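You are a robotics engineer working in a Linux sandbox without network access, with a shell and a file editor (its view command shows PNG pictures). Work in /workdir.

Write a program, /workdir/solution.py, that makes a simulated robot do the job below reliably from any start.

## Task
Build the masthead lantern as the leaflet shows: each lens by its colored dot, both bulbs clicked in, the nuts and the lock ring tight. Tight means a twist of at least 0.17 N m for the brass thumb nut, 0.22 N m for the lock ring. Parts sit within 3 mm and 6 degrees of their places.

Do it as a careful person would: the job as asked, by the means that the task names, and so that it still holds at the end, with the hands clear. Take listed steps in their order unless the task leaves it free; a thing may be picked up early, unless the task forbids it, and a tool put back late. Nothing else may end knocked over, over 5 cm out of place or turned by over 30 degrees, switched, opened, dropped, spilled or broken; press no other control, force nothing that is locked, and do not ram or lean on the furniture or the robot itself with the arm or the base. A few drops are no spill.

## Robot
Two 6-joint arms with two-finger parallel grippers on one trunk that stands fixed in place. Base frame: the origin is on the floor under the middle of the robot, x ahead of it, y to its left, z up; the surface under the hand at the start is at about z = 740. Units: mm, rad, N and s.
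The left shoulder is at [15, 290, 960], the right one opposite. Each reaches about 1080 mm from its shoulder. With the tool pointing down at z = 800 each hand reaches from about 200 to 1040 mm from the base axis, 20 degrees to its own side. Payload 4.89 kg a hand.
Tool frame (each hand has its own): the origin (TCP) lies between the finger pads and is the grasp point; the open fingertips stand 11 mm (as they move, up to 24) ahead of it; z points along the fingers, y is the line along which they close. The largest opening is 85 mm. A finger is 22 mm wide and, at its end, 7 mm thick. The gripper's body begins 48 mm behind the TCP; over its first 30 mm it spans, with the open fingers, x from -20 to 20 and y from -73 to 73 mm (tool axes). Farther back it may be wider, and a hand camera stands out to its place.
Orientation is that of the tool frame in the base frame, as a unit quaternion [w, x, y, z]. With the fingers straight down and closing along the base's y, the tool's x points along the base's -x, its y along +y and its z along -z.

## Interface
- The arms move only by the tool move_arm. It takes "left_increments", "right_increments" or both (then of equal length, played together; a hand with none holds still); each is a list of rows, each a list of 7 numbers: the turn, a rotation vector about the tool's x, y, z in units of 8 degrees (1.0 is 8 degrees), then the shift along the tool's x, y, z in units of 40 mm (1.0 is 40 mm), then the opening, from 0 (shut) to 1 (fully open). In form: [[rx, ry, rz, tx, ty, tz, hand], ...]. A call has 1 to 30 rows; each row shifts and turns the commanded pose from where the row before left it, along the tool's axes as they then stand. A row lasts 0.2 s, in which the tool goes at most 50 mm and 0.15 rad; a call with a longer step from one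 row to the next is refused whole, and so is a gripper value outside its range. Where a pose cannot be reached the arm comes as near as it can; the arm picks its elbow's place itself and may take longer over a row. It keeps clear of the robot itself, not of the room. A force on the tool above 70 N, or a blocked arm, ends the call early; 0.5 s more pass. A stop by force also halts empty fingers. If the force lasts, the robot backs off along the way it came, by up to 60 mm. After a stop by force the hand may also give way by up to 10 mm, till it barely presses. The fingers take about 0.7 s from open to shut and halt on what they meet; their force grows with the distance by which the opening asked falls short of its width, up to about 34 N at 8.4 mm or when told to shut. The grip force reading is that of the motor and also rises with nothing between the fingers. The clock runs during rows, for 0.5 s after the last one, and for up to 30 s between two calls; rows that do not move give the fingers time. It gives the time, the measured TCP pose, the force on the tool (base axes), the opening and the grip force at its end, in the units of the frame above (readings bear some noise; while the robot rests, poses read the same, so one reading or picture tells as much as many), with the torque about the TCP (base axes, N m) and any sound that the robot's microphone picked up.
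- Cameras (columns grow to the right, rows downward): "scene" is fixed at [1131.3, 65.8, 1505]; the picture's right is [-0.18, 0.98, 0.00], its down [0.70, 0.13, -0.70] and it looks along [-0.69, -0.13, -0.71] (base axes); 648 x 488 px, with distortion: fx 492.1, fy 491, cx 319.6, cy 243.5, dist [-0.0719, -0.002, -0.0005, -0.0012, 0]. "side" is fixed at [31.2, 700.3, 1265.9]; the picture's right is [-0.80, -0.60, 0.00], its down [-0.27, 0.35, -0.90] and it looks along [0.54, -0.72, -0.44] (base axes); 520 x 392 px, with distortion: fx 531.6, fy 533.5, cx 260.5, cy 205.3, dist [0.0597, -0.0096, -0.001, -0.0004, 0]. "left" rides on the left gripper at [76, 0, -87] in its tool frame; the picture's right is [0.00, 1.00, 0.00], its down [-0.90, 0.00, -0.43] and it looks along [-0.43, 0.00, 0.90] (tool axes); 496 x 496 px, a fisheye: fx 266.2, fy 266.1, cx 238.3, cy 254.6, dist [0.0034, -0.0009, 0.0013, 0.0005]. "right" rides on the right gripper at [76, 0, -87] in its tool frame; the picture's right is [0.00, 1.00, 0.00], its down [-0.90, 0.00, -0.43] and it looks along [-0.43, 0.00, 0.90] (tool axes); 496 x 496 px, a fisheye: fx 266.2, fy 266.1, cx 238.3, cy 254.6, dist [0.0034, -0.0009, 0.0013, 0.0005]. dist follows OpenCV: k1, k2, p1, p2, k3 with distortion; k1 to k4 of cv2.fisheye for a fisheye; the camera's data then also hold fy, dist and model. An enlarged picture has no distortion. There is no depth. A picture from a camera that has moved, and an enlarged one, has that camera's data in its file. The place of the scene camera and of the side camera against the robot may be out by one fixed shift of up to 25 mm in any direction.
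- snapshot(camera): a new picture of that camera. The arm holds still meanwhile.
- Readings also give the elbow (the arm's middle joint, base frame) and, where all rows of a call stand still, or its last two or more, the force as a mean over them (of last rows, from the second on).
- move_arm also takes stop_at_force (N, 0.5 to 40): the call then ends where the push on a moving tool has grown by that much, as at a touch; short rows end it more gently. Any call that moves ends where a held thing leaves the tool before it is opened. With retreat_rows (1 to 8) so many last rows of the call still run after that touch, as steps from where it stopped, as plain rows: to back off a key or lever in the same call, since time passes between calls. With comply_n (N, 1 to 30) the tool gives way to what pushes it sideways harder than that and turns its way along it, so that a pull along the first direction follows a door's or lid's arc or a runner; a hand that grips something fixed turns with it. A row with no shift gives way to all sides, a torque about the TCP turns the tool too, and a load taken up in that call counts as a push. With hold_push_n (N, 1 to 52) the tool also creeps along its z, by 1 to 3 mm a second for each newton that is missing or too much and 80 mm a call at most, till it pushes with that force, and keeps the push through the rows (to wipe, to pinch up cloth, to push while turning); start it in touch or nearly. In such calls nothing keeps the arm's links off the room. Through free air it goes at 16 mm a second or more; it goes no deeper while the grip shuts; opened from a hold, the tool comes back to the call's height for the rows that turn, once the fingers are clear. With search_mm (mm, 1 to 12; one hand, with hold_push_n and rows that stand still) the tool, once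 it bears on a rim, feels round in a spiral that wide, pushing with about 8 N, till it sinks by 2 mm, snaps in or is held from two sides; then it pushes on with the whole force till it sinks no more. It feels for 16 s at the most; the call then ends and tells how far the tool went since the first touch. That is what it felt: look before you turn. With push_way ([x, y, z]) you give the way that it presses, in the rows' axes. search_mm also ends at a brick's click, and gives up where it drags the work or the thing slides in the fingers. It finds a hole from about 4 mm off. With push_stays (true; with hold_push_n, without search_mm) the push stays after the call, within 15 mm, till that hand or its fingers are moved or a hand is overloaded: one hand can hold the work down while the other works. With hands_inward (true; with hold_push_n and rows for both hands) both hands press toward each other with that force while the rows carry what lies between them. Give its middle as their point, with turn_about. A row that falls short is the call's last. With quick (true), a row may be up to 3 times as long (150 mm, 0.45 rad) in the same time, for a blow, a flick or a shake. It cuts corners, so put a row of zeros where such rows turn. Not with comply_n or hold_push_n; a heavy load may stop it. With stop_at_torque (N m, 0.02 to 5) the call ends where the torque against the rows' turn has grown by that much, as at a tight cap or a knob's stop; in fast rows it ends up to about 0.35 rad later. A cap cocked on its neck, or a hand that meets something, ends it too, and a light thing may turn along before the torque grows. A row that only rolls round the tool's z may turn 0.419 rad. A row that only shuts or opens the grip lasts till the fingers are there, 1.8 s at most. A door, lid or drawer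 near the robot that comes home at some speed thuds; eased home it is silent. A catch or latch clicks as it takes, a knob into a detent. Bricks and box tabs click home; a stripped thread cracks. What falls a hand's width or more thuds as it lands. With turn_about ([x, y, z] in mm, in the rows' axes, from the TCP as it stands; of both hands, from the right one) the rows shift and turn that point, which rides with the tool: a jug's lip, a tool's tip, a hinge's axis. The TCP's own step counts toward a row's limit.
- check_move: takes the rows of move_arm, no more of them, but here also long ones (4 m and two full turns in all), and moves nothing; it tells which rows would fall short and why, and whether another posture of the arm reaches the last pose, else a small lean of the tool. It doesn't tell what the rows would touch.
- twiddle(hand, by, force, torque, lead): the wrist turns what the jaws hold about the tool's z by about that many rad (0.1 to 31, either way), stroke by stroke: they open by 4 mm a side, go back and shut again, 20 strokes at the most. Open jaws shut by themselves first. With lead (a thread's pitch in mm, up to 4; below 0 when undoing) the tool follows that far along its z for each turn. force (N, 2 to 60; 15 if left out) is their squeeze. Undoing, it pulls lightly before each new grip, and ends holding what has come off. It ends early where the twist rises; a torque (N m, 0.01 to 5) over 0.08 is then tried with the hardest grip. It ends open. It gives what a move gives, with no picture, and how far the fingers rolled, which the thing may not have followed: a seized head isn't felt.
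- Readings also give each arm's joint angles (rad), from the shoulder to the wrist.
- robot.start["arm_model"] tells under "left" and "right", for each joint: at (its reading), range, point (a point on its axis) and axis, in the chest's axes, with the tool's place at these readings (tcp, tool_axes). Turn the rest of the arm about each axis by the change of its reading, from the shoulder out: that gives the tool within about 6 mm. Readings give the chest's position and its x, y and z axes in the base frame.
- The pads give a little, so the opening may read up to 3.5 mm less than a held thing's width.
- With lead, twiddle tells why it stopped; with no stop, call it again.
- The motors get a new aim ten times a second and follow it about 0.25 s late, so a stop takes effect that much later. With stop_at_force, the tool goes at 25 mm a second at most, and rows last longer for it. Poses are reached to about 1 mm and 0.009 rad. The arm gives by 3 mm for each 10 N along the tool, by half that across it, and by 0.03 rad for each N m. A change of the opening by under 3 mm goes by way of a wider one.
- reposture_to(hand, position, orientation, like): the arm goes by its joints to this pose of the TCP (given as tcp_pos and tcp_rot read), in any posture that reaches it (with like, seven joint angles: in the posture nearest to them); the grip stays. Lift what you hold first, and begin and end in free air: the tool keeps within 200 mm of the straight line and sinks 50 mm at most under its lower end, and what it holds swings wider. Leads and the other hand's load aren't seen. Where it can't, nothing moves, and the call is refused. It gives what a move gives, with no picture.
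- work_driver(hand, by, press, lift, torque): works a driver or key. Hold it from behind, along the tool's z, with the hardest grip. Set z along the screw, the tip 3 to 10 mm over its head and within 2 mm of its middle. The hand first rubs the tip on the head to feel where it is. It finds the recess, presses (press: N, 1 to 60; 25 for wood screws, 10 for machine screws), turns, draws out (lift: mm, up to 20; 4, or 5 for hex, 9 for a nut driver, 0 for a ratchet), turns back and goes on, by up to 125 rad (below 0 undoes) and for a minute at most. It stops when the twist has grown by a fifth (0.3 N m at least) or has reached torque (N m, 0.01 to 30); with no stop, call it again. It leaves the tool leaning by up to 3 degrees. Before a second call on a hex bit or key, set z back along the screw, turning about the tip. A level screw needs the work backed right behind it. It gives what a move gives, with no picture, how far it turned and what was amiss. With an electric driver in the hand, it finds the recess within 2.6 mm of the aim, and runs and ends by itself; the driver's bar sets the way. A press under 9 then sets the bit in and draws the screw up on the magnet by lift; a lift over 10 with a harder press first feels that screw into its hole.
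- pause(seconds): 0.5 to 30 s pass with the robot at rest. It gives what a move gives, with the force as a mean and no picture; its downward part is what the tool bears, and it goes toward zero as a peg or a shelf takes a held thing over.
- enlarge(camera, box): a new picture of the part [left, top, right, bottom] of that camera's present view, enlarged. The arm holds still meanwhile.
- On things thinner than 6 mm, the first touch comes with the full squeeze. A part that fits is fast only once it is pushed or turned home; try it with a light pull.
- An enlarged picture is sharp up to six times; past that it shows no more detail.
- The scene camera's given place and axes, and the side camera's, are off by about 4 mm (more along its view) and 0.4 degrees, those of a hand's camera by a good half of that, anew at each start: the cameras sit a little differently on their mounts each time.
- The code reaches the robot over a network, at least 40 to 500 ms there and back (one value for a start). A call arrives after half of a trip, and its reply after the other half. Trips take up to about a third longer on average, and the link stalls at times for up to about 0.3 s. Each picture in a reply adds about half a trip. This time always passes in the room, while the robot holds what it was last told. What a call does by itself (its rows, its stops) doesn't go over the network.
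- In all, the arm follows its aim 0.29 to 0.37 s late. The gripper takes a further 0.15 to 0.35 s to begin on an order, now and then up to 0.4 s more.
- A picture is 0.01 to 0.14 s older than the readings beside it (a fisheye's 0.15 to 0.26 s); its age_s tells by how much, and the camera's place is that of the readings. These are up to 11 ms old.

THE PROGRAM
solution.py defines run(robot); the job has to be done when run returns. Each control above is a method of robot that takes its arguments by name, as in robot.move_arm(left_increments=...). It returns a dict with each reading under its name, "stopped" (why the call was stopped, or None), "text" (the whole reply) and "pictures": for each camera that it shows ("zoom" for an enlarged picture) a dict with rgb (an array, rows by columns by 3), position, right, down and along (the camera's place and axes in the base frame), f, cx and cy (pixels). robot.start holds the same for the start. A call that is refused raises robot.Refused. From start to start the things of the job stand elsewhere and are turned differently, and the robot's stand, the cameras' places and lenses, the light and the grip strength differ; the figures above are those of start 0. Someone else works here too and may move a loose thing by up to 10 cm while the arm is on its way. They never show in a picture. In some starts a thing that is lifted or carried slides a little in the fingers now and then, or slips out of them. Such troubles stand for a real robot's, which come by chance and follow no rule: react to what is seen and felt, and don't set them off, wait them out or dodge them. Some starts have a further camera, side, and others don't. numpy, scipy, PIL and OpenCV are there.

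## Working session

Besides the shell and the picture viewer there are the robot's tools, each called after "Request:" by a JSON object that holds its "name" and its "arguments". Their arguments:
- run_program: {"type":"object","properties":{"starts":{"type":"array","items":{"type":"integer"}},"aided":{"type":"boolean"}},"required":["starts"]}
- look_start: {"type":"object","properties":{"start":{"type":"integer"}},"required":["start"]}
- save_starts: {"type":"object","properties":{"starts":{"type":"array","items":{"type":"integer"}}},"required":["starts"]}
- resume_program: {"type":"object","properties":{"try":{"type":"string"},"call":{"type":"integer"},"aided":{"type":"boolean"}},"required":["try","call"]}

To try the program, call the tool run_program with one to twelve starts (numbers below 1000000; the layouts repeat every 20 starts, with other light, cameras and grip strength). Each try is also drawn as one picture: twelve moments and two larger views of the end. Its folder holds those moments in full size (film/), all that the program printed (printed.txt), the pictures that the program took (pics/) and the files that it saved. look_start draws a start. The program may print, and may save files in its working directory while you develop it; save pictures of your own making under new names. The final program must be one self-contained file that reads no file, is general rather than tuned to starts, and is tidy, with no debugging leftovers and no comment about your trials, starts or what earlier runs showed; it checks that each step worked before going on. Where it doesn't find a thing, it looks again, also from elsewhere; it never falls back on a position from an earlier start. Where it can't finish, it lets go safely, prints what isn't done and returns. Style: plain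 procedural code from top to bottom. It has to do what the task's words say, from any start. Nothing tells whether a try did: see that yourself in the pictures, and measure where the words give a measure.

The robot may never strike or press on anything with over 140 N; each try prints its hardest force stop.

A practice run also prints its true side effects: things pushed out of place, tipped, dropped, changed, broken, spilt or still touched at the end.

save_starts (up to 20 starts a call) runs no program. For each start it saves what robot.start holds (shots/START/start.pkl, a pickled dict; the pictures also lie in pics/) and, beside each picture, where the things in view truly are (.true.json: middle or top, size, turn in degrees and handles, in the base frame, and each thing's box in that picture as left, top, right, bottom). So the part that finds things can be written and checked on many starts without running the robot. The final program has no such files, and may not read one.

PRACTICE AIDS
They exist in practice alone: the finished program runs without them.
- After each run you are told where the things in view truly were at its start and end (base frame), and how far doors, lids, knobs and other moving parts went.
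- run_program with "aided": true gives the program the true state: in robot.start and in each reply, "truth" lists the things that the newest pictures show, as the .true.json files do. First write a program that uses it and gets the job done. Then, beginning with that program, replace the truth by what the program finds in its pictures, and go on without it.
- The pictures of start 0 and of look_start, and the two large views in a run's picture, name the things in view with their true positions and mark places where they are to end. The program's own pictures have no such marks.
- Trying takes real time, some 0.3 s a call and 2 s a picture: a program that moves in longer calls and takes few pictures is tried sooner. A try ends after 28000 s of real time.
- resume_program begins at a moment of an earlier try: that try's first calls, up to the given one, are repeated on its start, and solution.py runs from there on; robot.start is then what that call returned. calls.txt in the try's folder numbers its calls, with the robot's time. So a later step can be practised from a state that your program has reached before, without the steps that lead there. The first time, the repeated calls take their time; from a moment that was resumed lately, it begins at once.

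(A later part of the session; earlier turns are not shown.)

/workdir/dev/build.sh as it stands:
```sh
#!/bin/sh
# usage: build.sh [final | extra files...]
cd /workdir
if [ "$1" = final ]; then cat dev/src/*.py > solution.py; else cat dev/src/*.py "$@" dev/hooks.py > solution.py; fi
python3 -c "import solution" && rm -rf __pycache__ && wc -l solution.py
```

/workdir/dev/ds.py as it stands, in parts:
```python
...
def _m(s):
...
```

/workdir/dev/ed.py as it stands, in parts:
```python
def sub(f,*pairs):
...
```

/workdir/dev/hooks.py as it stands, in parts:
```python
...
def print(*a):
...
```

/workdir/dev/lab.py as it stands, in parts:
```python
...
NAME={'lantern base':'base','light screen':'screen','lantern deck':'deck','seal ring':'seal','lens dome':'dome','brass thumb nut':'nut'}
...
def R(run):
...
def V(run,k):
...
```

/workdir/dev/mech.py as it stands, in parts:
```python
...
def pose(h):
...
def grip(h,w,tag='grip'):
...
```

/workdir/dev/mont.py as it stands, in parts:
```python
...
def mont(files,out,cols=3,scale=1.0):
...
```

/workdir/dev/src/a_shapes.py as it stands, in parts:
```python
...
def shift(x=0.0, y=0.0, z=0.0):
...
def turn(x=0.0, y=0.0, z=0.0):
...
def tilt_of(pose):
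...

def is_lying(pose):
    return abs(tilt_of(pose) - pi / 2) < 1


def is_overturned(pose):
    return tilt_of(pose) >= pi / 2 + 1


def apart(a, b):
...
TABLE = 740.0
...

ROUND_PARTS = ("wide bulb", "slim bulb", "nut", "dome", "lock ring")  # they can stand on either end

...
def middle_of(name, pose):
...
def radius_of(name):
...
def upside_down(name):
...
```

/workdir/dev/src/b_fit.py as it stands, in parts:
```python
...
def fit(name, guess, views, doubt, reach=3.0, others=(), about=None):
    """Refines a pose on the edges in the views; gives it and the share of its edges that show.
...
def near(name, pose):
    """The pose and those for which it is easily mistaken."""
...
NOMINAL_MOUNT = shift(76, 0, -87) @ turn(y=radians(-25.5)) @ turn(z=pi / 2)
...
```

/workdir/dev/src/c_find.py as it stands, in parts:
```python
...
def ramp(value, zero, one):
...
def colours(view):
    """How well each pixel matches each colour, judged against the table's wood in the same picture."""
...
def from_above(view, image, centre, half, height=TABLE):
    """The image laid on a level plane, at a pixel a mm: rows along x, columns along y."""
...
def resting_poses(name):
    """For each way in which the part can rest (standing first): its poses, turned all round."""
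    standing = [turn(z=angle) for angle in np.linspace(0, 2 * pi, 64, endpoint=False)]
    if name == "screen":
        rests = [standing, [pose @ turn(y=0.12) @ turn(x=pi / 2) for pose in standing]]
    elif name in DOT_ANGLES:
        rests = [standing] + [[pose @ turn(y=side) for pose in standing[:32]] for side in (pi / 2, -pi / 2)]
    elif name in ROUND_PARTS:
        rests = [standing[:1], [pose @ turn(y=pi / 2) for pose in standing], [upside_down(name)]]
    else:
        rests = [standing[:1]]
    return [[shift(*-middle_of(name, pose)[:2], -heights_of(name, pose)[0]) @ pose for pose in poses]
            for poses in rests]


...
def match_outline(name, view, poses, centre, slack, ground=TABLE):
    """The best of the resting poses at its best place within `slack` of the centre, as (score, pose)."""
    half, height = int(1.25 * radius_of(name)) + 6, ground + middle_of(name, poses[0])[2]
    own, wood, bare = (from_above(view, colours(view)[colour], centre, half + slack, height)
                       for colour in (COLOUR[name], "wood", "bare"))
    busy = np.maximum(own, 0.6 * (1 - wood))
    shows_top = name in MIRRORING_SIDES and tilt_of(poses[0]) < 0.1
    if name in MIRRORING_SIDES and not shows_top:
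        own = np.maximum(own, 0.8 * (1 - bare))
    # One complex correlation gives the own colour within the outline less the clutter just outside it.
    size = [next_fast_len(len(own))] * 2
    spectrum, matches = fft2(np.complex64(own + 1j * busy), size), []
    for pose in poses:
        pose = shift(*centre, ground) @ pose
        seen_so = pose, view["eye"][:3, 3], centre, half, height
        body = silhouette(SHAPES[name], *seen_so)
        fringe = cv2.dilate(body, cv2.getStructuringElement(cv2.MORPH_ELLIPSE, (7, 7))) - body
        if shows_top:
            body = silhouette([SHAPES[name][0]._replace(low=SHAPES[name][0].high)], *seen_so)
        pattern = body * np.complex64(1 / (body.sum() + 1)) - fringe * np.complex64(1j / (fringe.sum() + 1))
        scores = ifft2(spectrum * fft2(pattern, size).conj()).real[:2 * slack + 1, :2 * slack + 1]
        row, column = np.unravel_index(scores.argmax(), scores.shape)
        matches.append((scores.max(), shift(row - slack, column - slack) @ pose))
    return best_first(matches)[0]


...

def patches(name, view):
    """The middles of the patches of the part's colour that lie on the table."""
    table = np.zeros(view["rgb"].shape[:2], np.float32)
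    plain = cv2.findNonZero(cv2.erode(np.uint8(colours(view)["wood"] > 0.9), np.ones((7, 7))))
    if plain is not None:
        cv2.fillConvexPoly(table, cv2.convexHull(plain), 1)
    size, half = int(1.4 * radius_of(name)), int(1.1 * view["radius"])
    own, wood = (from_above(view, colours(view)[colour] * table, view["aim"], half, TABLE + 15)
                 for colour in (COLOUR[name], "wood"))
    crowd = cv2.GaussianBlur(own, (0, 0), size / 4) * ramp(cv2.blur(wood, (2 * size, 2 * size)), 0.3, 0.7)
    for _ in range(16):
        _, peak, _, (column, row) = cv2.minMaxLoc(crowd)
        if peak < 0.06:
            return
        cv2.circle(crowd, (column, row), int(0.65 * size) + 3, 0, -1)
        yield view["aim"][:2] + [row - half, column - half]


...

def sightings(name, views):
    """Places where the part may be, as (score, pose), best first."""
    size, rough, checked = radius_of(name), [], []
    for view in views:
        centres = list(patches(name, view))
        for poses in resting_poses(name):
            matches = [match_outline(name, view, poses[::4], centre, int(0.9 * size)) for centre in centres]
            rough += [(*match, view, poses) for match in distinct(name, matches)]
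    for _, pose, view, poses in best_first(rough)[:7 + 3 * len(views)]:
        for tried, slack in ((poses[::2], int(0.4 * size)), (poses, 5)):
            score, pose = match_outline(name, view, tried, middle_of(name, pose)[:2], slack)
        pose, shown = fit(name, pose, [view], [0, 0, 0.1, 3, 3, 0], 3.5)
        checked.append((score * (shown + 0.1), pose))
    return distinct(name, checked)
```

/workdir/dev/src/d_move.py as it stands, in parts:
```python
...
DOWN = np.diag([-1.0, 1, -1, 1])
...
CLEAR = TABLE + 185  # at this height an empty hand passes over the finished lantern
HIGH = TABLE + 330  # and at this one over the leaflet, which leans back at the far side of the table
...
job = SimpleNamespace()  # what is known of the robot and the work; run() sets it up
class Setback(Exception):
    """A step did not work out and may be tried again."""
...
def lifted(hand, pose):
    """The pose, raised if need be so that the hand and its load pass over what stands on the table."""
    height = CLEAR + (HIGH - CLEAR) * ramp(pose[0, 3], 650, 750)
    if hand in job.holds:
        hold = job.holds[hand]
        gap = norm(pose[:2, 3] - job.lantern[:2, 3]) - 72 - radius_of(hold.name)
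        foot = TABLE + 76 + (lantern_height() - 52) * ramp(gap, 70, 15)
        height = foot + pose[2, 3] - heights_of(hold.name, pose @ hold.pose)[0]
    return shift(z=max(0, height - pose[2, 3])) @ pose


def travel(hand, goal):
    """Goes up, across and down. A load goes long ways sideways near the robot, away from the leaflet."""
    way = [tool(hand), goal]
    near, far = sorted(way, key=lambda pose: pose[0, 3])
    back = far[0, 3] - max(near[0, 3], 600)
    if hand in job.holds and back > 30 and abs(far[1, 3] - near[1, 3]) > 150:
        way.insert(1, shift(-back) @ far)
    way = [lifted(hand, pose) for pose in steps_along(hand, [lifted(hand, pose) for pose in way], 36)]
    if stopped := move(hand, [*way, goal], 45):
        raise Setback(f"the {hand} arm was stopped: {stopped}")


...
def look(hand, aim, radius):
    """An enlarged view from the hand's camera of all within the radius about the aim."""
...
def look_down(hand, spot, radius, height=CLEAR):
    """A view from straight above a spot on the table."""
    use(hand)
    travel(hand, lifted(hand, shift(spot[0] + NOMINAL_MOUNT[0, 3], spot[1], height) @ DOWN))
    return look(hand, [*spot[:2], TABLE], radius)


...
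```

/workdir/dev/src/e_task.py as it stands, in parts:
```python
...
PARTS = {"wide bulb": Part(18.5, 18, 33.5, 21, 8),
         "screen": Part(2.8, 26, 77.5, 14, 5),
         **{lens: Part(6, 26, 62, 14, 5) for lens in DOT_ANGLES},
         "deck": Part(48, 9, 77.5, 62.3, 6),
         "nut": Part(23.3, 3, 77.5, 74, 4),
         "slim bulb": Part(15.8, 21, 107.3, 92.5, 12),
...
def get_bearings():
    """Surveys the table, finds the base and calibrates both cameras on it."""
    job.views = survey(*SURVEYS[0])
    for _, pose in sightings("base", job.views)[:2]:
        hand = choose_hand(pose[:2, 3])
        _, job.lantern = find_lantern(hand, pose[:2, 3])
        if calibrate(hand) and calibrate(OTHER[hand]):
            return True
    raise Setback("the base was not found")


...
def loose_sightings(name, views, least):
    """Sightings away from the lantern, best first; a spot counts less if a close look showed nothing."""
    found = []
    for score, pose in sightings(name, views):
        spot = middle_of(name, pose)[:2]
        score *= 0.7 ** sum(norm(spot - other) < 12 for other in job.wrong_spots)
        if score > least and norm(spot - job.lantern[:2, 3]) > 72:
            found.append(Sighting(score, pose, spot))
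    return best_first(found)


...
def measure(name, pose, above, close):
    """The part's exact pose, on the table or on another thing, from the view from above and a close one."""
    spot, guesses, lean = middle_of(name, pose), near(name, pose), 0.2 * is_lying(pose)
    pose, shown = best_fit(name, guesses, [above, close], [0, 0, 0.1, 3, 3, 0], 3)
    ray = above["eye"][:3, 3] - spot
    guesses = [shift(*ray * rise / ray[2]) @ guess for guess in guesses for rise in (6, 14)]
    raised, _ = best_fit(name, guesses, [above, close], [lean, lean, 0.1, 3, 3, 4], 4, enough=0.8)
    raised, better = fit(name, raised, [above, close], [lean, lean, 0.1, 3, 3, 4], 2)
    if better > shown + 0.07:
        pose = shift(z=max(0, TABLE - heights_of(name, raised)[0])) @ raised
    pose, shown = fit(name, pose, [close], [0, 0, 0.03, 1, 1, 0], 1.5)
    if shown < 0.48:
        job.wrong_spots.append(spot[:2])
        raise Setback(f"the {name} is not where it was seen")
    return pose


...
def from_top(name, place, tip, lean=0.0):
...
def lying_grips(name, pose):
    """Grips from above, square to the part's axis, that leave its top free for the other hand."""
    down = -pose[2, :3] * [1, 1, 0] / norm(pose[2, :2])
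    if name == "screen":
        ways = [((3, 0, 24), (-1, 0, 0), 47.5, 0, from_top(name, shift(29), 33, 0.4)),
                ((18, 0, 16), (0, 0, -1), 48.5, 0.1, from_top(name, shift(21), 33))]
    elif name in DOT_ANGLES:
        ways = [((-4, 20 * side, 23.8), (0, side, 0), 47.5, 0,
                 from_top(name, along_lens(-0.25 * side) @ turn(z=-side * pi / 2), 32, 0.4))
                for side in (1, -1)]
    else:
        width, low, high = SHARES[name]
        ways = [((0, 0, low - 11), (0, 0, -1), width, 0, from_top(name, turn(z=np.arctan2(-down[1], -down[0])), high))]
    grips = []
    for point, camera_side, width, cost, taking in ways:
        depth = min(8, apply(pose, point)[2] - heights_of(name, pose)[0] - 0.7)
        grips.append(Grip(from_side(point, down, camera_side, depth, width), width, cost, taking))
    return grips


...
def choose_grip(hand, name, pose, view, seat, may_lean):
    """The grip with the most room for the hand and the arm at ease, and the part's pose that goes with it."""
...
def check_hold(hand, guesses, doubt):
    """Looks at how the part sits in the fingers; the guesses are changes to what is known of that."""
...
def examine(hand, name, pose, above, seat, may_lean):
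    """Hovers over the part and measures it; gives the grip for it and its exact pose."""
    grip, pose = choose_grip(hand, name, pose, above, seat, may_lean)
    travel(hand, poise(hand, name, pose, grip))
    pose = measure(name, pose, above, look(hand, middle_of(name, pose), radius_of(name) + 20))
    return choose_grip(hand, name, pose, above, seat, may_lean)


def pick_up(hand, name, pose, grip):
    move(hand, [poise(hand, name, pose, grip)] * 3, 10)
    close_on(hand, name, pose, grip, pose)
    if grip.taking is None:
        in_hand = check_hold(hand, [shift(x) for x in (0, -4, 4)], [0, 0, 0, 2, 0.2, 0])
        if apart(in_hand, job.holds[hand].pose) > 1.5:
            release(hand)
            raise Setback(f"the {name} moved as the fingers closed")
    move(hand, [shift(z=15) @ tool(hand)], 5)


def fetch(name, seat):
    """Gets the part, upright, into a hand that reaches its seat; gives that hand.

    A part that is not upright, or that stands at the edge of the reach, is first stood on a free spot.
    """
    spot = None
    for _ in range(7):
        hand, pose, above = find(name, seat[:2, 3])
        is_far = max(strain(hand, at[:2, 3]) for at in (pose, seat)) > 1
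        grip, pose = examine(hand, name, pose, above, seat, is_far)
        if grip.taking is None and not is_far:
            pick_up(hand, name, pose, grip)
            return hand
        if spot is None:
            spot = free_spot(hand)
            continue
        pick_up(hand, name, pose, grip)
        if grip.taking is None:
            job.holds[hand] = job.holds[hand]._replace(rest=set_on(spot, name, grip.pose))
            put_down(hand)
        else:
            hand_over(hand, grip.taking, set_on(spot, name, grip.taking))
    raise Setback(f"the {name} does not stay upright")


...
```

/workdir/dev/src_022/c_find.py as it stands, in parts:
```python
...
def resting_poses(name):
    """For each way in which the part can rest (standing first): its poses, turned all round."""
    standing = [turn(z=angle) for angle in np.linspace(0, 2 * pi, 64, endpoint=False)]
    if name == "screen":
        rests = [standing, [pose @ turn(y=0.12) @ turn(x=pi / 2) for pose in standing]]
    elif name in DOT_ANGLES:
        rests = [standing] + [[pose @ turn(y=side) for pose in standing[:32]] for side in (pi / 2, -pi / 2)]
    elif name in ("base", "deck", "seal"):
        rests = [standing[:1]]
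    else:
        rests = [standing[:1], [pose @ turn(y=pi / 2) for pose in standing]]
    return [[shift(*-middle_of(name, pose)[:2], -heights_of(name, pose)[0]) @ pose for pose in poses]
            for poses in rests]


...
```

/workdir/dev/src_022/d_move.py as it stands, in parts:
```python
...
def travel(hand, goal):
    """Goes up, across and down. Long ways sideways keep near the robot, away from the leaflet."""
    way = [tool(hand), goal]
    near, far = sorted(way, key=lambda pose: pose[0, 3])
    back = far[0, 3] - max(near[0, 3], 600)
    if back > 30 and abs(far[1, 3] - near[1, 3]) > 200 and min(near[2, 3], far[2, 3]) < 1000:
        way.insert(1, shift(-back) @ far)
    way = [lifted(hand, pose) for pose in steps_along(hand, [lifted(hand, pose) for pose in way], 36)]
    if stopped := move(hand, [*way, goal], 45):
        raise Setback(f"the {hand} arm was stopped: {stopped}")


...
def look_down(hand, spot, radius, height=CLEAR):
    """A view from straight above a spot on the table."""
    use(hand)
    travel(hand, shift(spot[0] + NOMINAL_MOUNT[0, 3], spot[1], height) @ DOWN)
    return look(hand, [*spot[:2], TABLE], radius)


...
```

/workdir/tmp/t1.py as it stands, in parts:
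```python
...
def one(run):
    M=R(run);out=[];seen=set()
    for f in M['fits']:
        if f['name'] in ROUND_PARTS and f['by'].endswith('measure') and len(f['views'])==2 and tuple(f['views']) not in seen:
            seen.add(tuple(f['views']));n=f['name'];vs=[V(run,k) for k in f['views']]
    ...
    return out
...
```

```bash
cd /workdir && ./py - <<'P'
from ed import *
sub('a','''ROUND_PARTS = ("wide bulb", "slim bulb", "nut", "dome", "lock ring")  # they can stand on either end''','''SQUAT_PARTS = ("nut", "dome", "lock ring")  # dropped, they may come to stand on either end''')
sub('b','ROUND_PARTS','SQUAT_PARTS')
sub('c','''    elif name in ROUND_PARTS:
        rests = [standing[:1], [pose @ turn(y=pi / 2) for pose in standing], [upside_down(name)]]
    else:
        rests = [standing[:1]]
''','''    elif name in ("base", "deck", "seal"):
        rests = [standing[:1]]
    else:
        rests = [standing[:1], [pose @ turn(y=pi / 2) for pose in standing]]
    if name in SQUAT_PARTS:
        rests.append([upside_down(name)])
''')
P
cat > tmp/t2.py <<'P'
from lab import *
from multiprocessing import Pool
cv2.setNumThreads(1)
def one(run):
    vs=[V(run,k) for k in range(8)];out=[]
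    TT={}
    for v in R(run)['views'][:22]:
        for t in v['truth'] or []: TT[(t['name'],round(t['centre'][0]/8),round(t['centre'][1]/8))]=t
    for n in PARTS:
        for q,T in sightings(n,vs):
            m=middle_of(n,T);t=min(TT.values(),key=lambda t:norm((m-t['centre'])[:2]))
            out.append((run,n,q,m,NAME.get(t['name'],t['name']),norm((m-t['centre'])[:2]),np.degrees(tilt_of(T)),R(run)['views'][21]['lantern'][:2,3]))
    return out
if __name__=='__main__':
    runs=[os.path.basename(d) for d in sorted(glob.glob('runs/02[01]_*'))]
    pickle.dump(sum(Pool(2).map(one,runs,1),[]),open('tmp/sight.pkl','wb'))
P
time ./py tmp/t2.py; ./py - <<'P'
from lab import *
O=pickle.load(open('tmp/sight.pkl','rb'))
for n in PARTS:
    real=[o for o in O if o[1]==n and o[4]==n and o[5]<15]
    false=[o for o in O if o[1]==n and not(o[4]==n and o[5]<40) and norm(o[3][:2]-o[7])>72]
    far=[o for o in false if o[3][0]>620 and o[5]>(80 if o[4] in('deck','base') else 40)]
    print(n,len(real),np.sort([o[2] for o in real])[:4],'far real',np.sort([o[2] for o in real if o[3][0]>620])[:3],'| false',len(false),np.sort([o[2] for o in false])[-3:],'| leaflet',len(far),np.sort([o[2] for o in far])[-3:])
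P
```

```text
wide bulb 24 [0.29 0.46 0.48 0.51] far real [0.51 0.55 0.59] | false 291 [0.3  0.31 0.31] | leaflet 38 [0.21 0.22 0.22]
screen 72 [0.24 0.25 0.26 0.27] far real [0.26 0.27 0.28] | false 4 [0.13 0.13 0.14] | leaflet 0 []
red lens 24 [0.52 0.52 0.54 0.54] far real [0.52 0.7  0.71] | false 0 [] | leaflet 0 []
green lens 24 [0.46 0.5  0.59 0.6 ] far real [] | false 0 [] | leaflet 0 []
white lens 24 [0.62 0.66 0.66 0.66] far real [] | false 65 [0.34 0.35 0.35] | leaflet 62 [0.34 0.35 0.35]
deck 24 [0.3  0.32 0.32 0.34] far real [0.35 0.36 0.4 ] | false 0 [] | leaflet 0 []
nut 72 [0.39 0.4  0.41 0.41] far real [] | false 1 [0.13] | leaflet 0 []
slim bulb 24 [0.4  0.4  0.42 0.43] far real [] | false 316 [0.44 0.49 0.54] | leaflet 42 [0.2  0.2  0.22]
seal 24 [0.28 0.46 0.47 0.49] far real [0.28 0.49 0.51] | false 0 [] | leaflet 0 []
dome 24 [0.48 0.48 0.5  0.52] far real [0.48 0.48 0.5 ] | false 49 [0.2  0.23 0.24] | leaflet 48 [0.2  0.23 0.24]
lock ring 24 [0.31 0.33 0.34 0.34] far real [0.33 0.34 0.36] | false 132 [0.29 0.3  0.34] | leaflet 84 [0.29 0.3  0.34]
real	5m39.945s
user	10m45.290s
sys	0m11.527s
```

```bash
cd /workdir && ./py - <<'P'
from ed import *
sub('c','''def patches(name, view):
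    """The middles of the patches of the part's colour that lie on the table."""
''','''def leaflet_in(view, half, behind):
    """Where from_above shows the leaflet: it is pale, stands beyond x = `behind` and runs out of the picture."""
    pale = np.uint8(from_above(view, 1 - colours(view)["pale"], view["aim"], half, TABLE + 15) < 0.6)
    pale[:max(0, int(behind - view["aim"][0] + half))] = 0
    pale[-1] = 1
    _, labels = cv2.connectedComponents(pale)
    return cv2.dilate(np.uint8(labels == labels[-1, 0]), np.ones((17, 17)))


def patches(name, view, behind):
    """The middles of the patches of the part's colour that lie on the table."""
''','''    crowd = cv2.GaussianBlur(own, (0, 0), size / 4)''','''    own *= 1 - leaflet_in(view, half, behind)
    crowd = cv2.GaussianBlur(own, (0, 0), size / 4)''',
'def sightings(name, views):','def sightings(name, views, behind):','list(patches(name, view))','list(patches(name, view, behind))')
sub('e','sightings("base", job.views)[:2]','sightings("base", job.views, 620)[:2]','in sightings(name, views):','in sightings(name, views, job.lantern[0, 3] + 85):')
sub('d','''    height = CLEAR + (HIGH - CLEAR) * ramp(pose[0, 3], 650, 750)
''','''    height = CLEAR
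''','''    travel(hand, lifted(hand, shift(spot[0] + NOMINAL_MOUNT[0, 3], spot[1], height) @ DOWN))''','''    travel(hand, shift(spot[0] + NOMINAL_MOUNT[0, 3], spot[1], height) @ DOWN)''',
'''"""Goes up, across and down. A load goes long ways sideways near the robot, away from the leaflet."""''','''"""Goes up, across and down. Long ways sideways keep near the robot, away from the leaflet."""''',
'''if hand in job.holds and back > 30 and abs(far[1, 3] - near[1, 3]) > 150:''','''if back > 30 and abs(far[1, 3] - near[1, 3]) > 120 and min(near[2, 3], far[2, 3]) < HIGH - 20:''')
P
sed -i 's/sightings(n,vs)/sightings(n,vs,R(run)["views"][21]["lantern"][0,3]+85)/; s/for n in PARTS:/for n in ("wide bulb","white lens","dome","lock ring"):/' tmp/t2.py; time ./py tmp/t2.py; cat > tmp/t3.py <<'P'
from lab import *
O=pickle.load(open('tmp/sight.pkl','rb'))
for n in sorted({o[1] for o in O}):
    real=[o for o in O if o[1]==n and o[4]==n and o[5]<15]
    false=[o for o in O if o[1]==n and not(o[4]==n and o[5]<40) and norm(o[3][:2]-o[7])>72]
    far=[o for o in false if o[3][0]>620 and o[5]>(80 if o[4] in('deck','base') else 40)]
    print(n,len(real),np.sort([o[2] for o in real])[:4],'far real',np.sort([o[2] for o in real if o[3][0]>620])[:3],'| false',len(false),np.sort([o[2] for o in false])[-3:],'| leaflet',len(far),np.sort([o[2] for o in far])[-3:])
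    for o in sorted(far,key=lambda o:-o[2])[:5]: print('    ',o[0],round(o[2],2),o[3].round(),o[4],round(o[5]),round(o[6]))
P
./py tmp/t3.py
```

```text
dome 24 [0.48 0.48 0.5  0.52] far real [0.48 0.48 0.5 ] | false 3 [0.13 0.15 0.19] | leaflet 2 [0.13 0.19]
     021_start50 0.19 [ 708. -140.  764.] lock ring 146 90
     021_start66 0.13 [ 708. -156.  764.] dome 110 90
lock ring 24 [0.31 0.33 0.34 0.34] far real [0.33 0.34 0.36] | false 55 [0.21 0.23 0.26] | leaflet 4 [0.15 0.19 0.19]
     021_start50 0.19 [ 700. -138.  769.] lock ring 141 90
     021_start50 0.19 [700. -68. 769.] seal 135 90
     021_start66 0.15 [ 701. -155.  769.] dome 104 90
     021_start66 0.14 [698. -80. 769.] dome 74 90
white lens 24 [0.62 0.66 0.66 0.66] far real [] | false 10 [0.14 0.14 0.15] | leaflet 5 [0.14 0.14 0.15]
     021_start50 0.15 [ 739. -140.  755.] lock ring 172 90
     021_start66 0.14 [ 740. -154.  755.] dome 135 90
     021_start50 0.14 [ 836. -138.  755.] lock ring 260 90
     021_start66 0.12 [ 834. -150.  755.] dome 219 90
     020_start53 0.12 [803. -60. 755.] seal 197 90
wide bulb 24 [0.29 0.46 0.48 0.51] far real [0.51 0.55 0.59] | false 264 [0.3  0.31 0.31] | leaflet 3 [0.15 0.17 0.17]
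     021_start50 0.17 [ 699. -151.  757.] lock ring 132 0
     021_start66 0.17 [ 700. -167.  757.] lock ring 111 0
     020_start53 0.15 [758. -77. 757.] seal 149 0
real	2m43.839s
user	5m12.705s
sys	0m6.098s
```

```bash
cd /workdir && ./py - <<'P'
from lab import *
ims=[]
for run in ('021_start50','020_start53'):
  for k in range(8):
    v=V(run,k)
    if v['aim'][0]>600 and v['aim'][1]<0:
        im=from_above(v,v['smooth'].mean(2),v['aim'],231,755);m=leaflet_in(v,231,R(run)['views'][21]['lantern'][0,3]+85)
        p=from_above(v,colours(v)['pale'],v['aim'],231,755)
        ims.append(np.uint8(np.clip(np.stack([im+80*m,im+60*p,im],-1),0,255)))
mont(ims,'tmp/a.png',4,.8)
P
```

```text
(no output)
```

View /workdir/tmp/a.png

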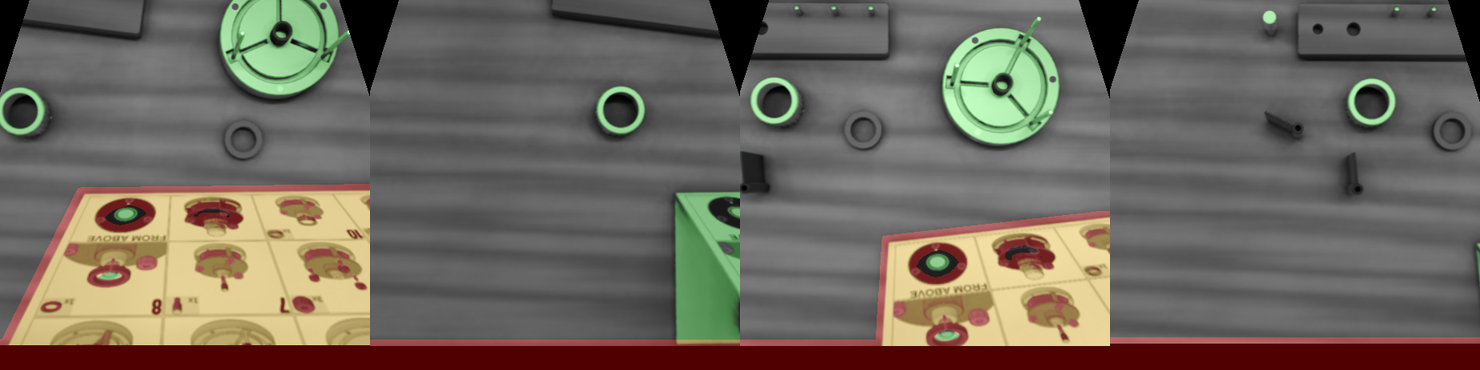

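```bash
cd /workdir && ./py - <<'P'
from ed import *
sub('c','''    pale[:max(0, int(behind - view["aim"][0] + half))] = 0
    pale[-1] = 1
''','''    pale[:, [0, -1]] = 1
    pale[:max(0, int(behind - view["aim"][0] + half))] = 0
    pale[-1] = 1
''')
sub('e','''        ways = [((0, 0, low - 11), (0, 0, -1), width, 0, from_top(name, turn(z=np.arctan2(-down[1], -down[0])), high))]
''','''        ways = [((0, 0, low - 11), (0, 0, -1), width, 0, from_top(name, turn(z=np.arctan2(-down[1], -down[0])), high)),
                ((0, 0, high + 8), (0, 0, 1), PARTS[name].width, 0.25, None)]
''','''    """Grips from above, square to the part's axis, that leave its top free for the other hand."""''','''    """Grips from above that leave the part's top free for the other hand, or serve to move it."""''',
'''        if grip.taking is None and not is_far:''','''        if is_upright(pose) and not is_far:''',
'''    if grip.taking is None:
        in_hand = check_hold(''','''    if is_upright(pose):
        in_hand = check_hold(''',
'''    pose = measure(name, pose, above, look(hand, middle_of(name, pose), radius_of(name) + 20))
    return choose_grip(hand, name, pose, above, seat, may_lean)
''','''    measured, shown = measure(name, pose, above, look(hand, middle_of(name, pose), radius_of(name) + 20))
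    if shown < 0.48:
        job.wrong_spots.append(middle_of(name, pose)[:2])
        job.failed_grips[hand].append(pose @ grip.pose)
        raise Setback(f"the {name} is not where it was seen")
    return choose_grip(hand, name, measured, above, seat, may_lean)
''','''    pose, shown = fit(name, pose, [close], [0, 0, 0.03, 1, 1, 0], 1.5)
    if shown < 0.48:
        job.wrong_spots.append(spot[:2])
        raise Setback(f"the {name} is not where it was seen")
    return pose
''','''    return fit(name, pose, [close], [0, 0, 0.03, 1, 1, 0], 1.5)
''','''    """The part's exact pose, on the table or on another thing, from the view from above and a close one."""''','''    """Fits the part, on the table or on another thing, to the view from above and a close one."""''')
sub('a','''def is_lying(pose):
    return abs(tilt_of(pose) - pi / 2) < 1


def is_overturned(pose):
    return tilt_of(pose) >= pi / 2 + 1
''','''def is_upright(pose):
    return tilt_of(pose) < 0.5


def is_overturned(pose):
    return tilt_of(pose) > pi - 0.5


def is_lying(pose):
    return not is_upright(pose) and not is_overturned(pose)
''')
sub('c','tilt_of(poses[0]) < 0.1','is_upright(poses[0])')
P
time ./py tmp/t2.py; ./py tmp/t3.py; ./py - <<'P'
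from lab import *
for d in sorted(glob.glob('runs/02[01]_*')):
    run=os.path.basename(d);vs=[V(run,k) for k in range(8)];L=R(run)['views'][21]['lantern']
    print([(round(float(q),2),int(apart(T,L))) for q,T in sightings('base',vs,620)],end=' ')
P
```

```text
dome 24 [0.48 0.48 0.5  0.52] far real [0.48 0.48 0.5 ] | false 1 [0.15] | leaflet 0 []
lock ring 24 [0.31 0.33 0.34 0.34] far real [0.33 0.34 0.36] | false 48 [0.21 0.23 0.26] | leaflet 0 []
white lens 24 [0.62 0.66 0.66 0.66] far real [] | false 4 [0.12 0.13 0.13] | leaflet 0 []
wide bulb 24 [0.29 0.46 0.48 0.51] far real [0.51 0.55 0.59] | false 260 [0.3  0.31 0.31] | leaflet 0 []
[(0.33, 3)] [(0.33, 1)] [(0.34, 3)] [(0.39, 1)] [(0.31, 1)] [(0.38, 1)] [(0.42, 1)] [(0.35, 4)] [(0.44, 0)] [(0.55, 2)] [(0.37, 0)] [(0.24, 1)] [(0.35, 3)] [(0.35, 1)] [(0.34, 2)] [(0.38, 3)] [(0.29, 4)] [(0.39, 1)] [(0.33, 0)] [(0.37, 1)] [(0.38, 1)] [(0.3, 2)] [(0.38, 2)] [(0.3, 0)] 
real	2m36.134s
user	4m55.224s
sys	0m5.913s
```

```bash
cd /workdir && dev/build.sh final && python3 -m pyflakes solution.py 2>&1 | head; awk 'length>120' solution.py; cp -r dev/src dev/src_024
```

```text
1322 solution.py
python3.13: No module named pyflakes
    grips = overturned_grips(name) if is_overturned(pose) else standing_grips(name, (0, 0.3, -0.3) if may_lean else (0,))
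```

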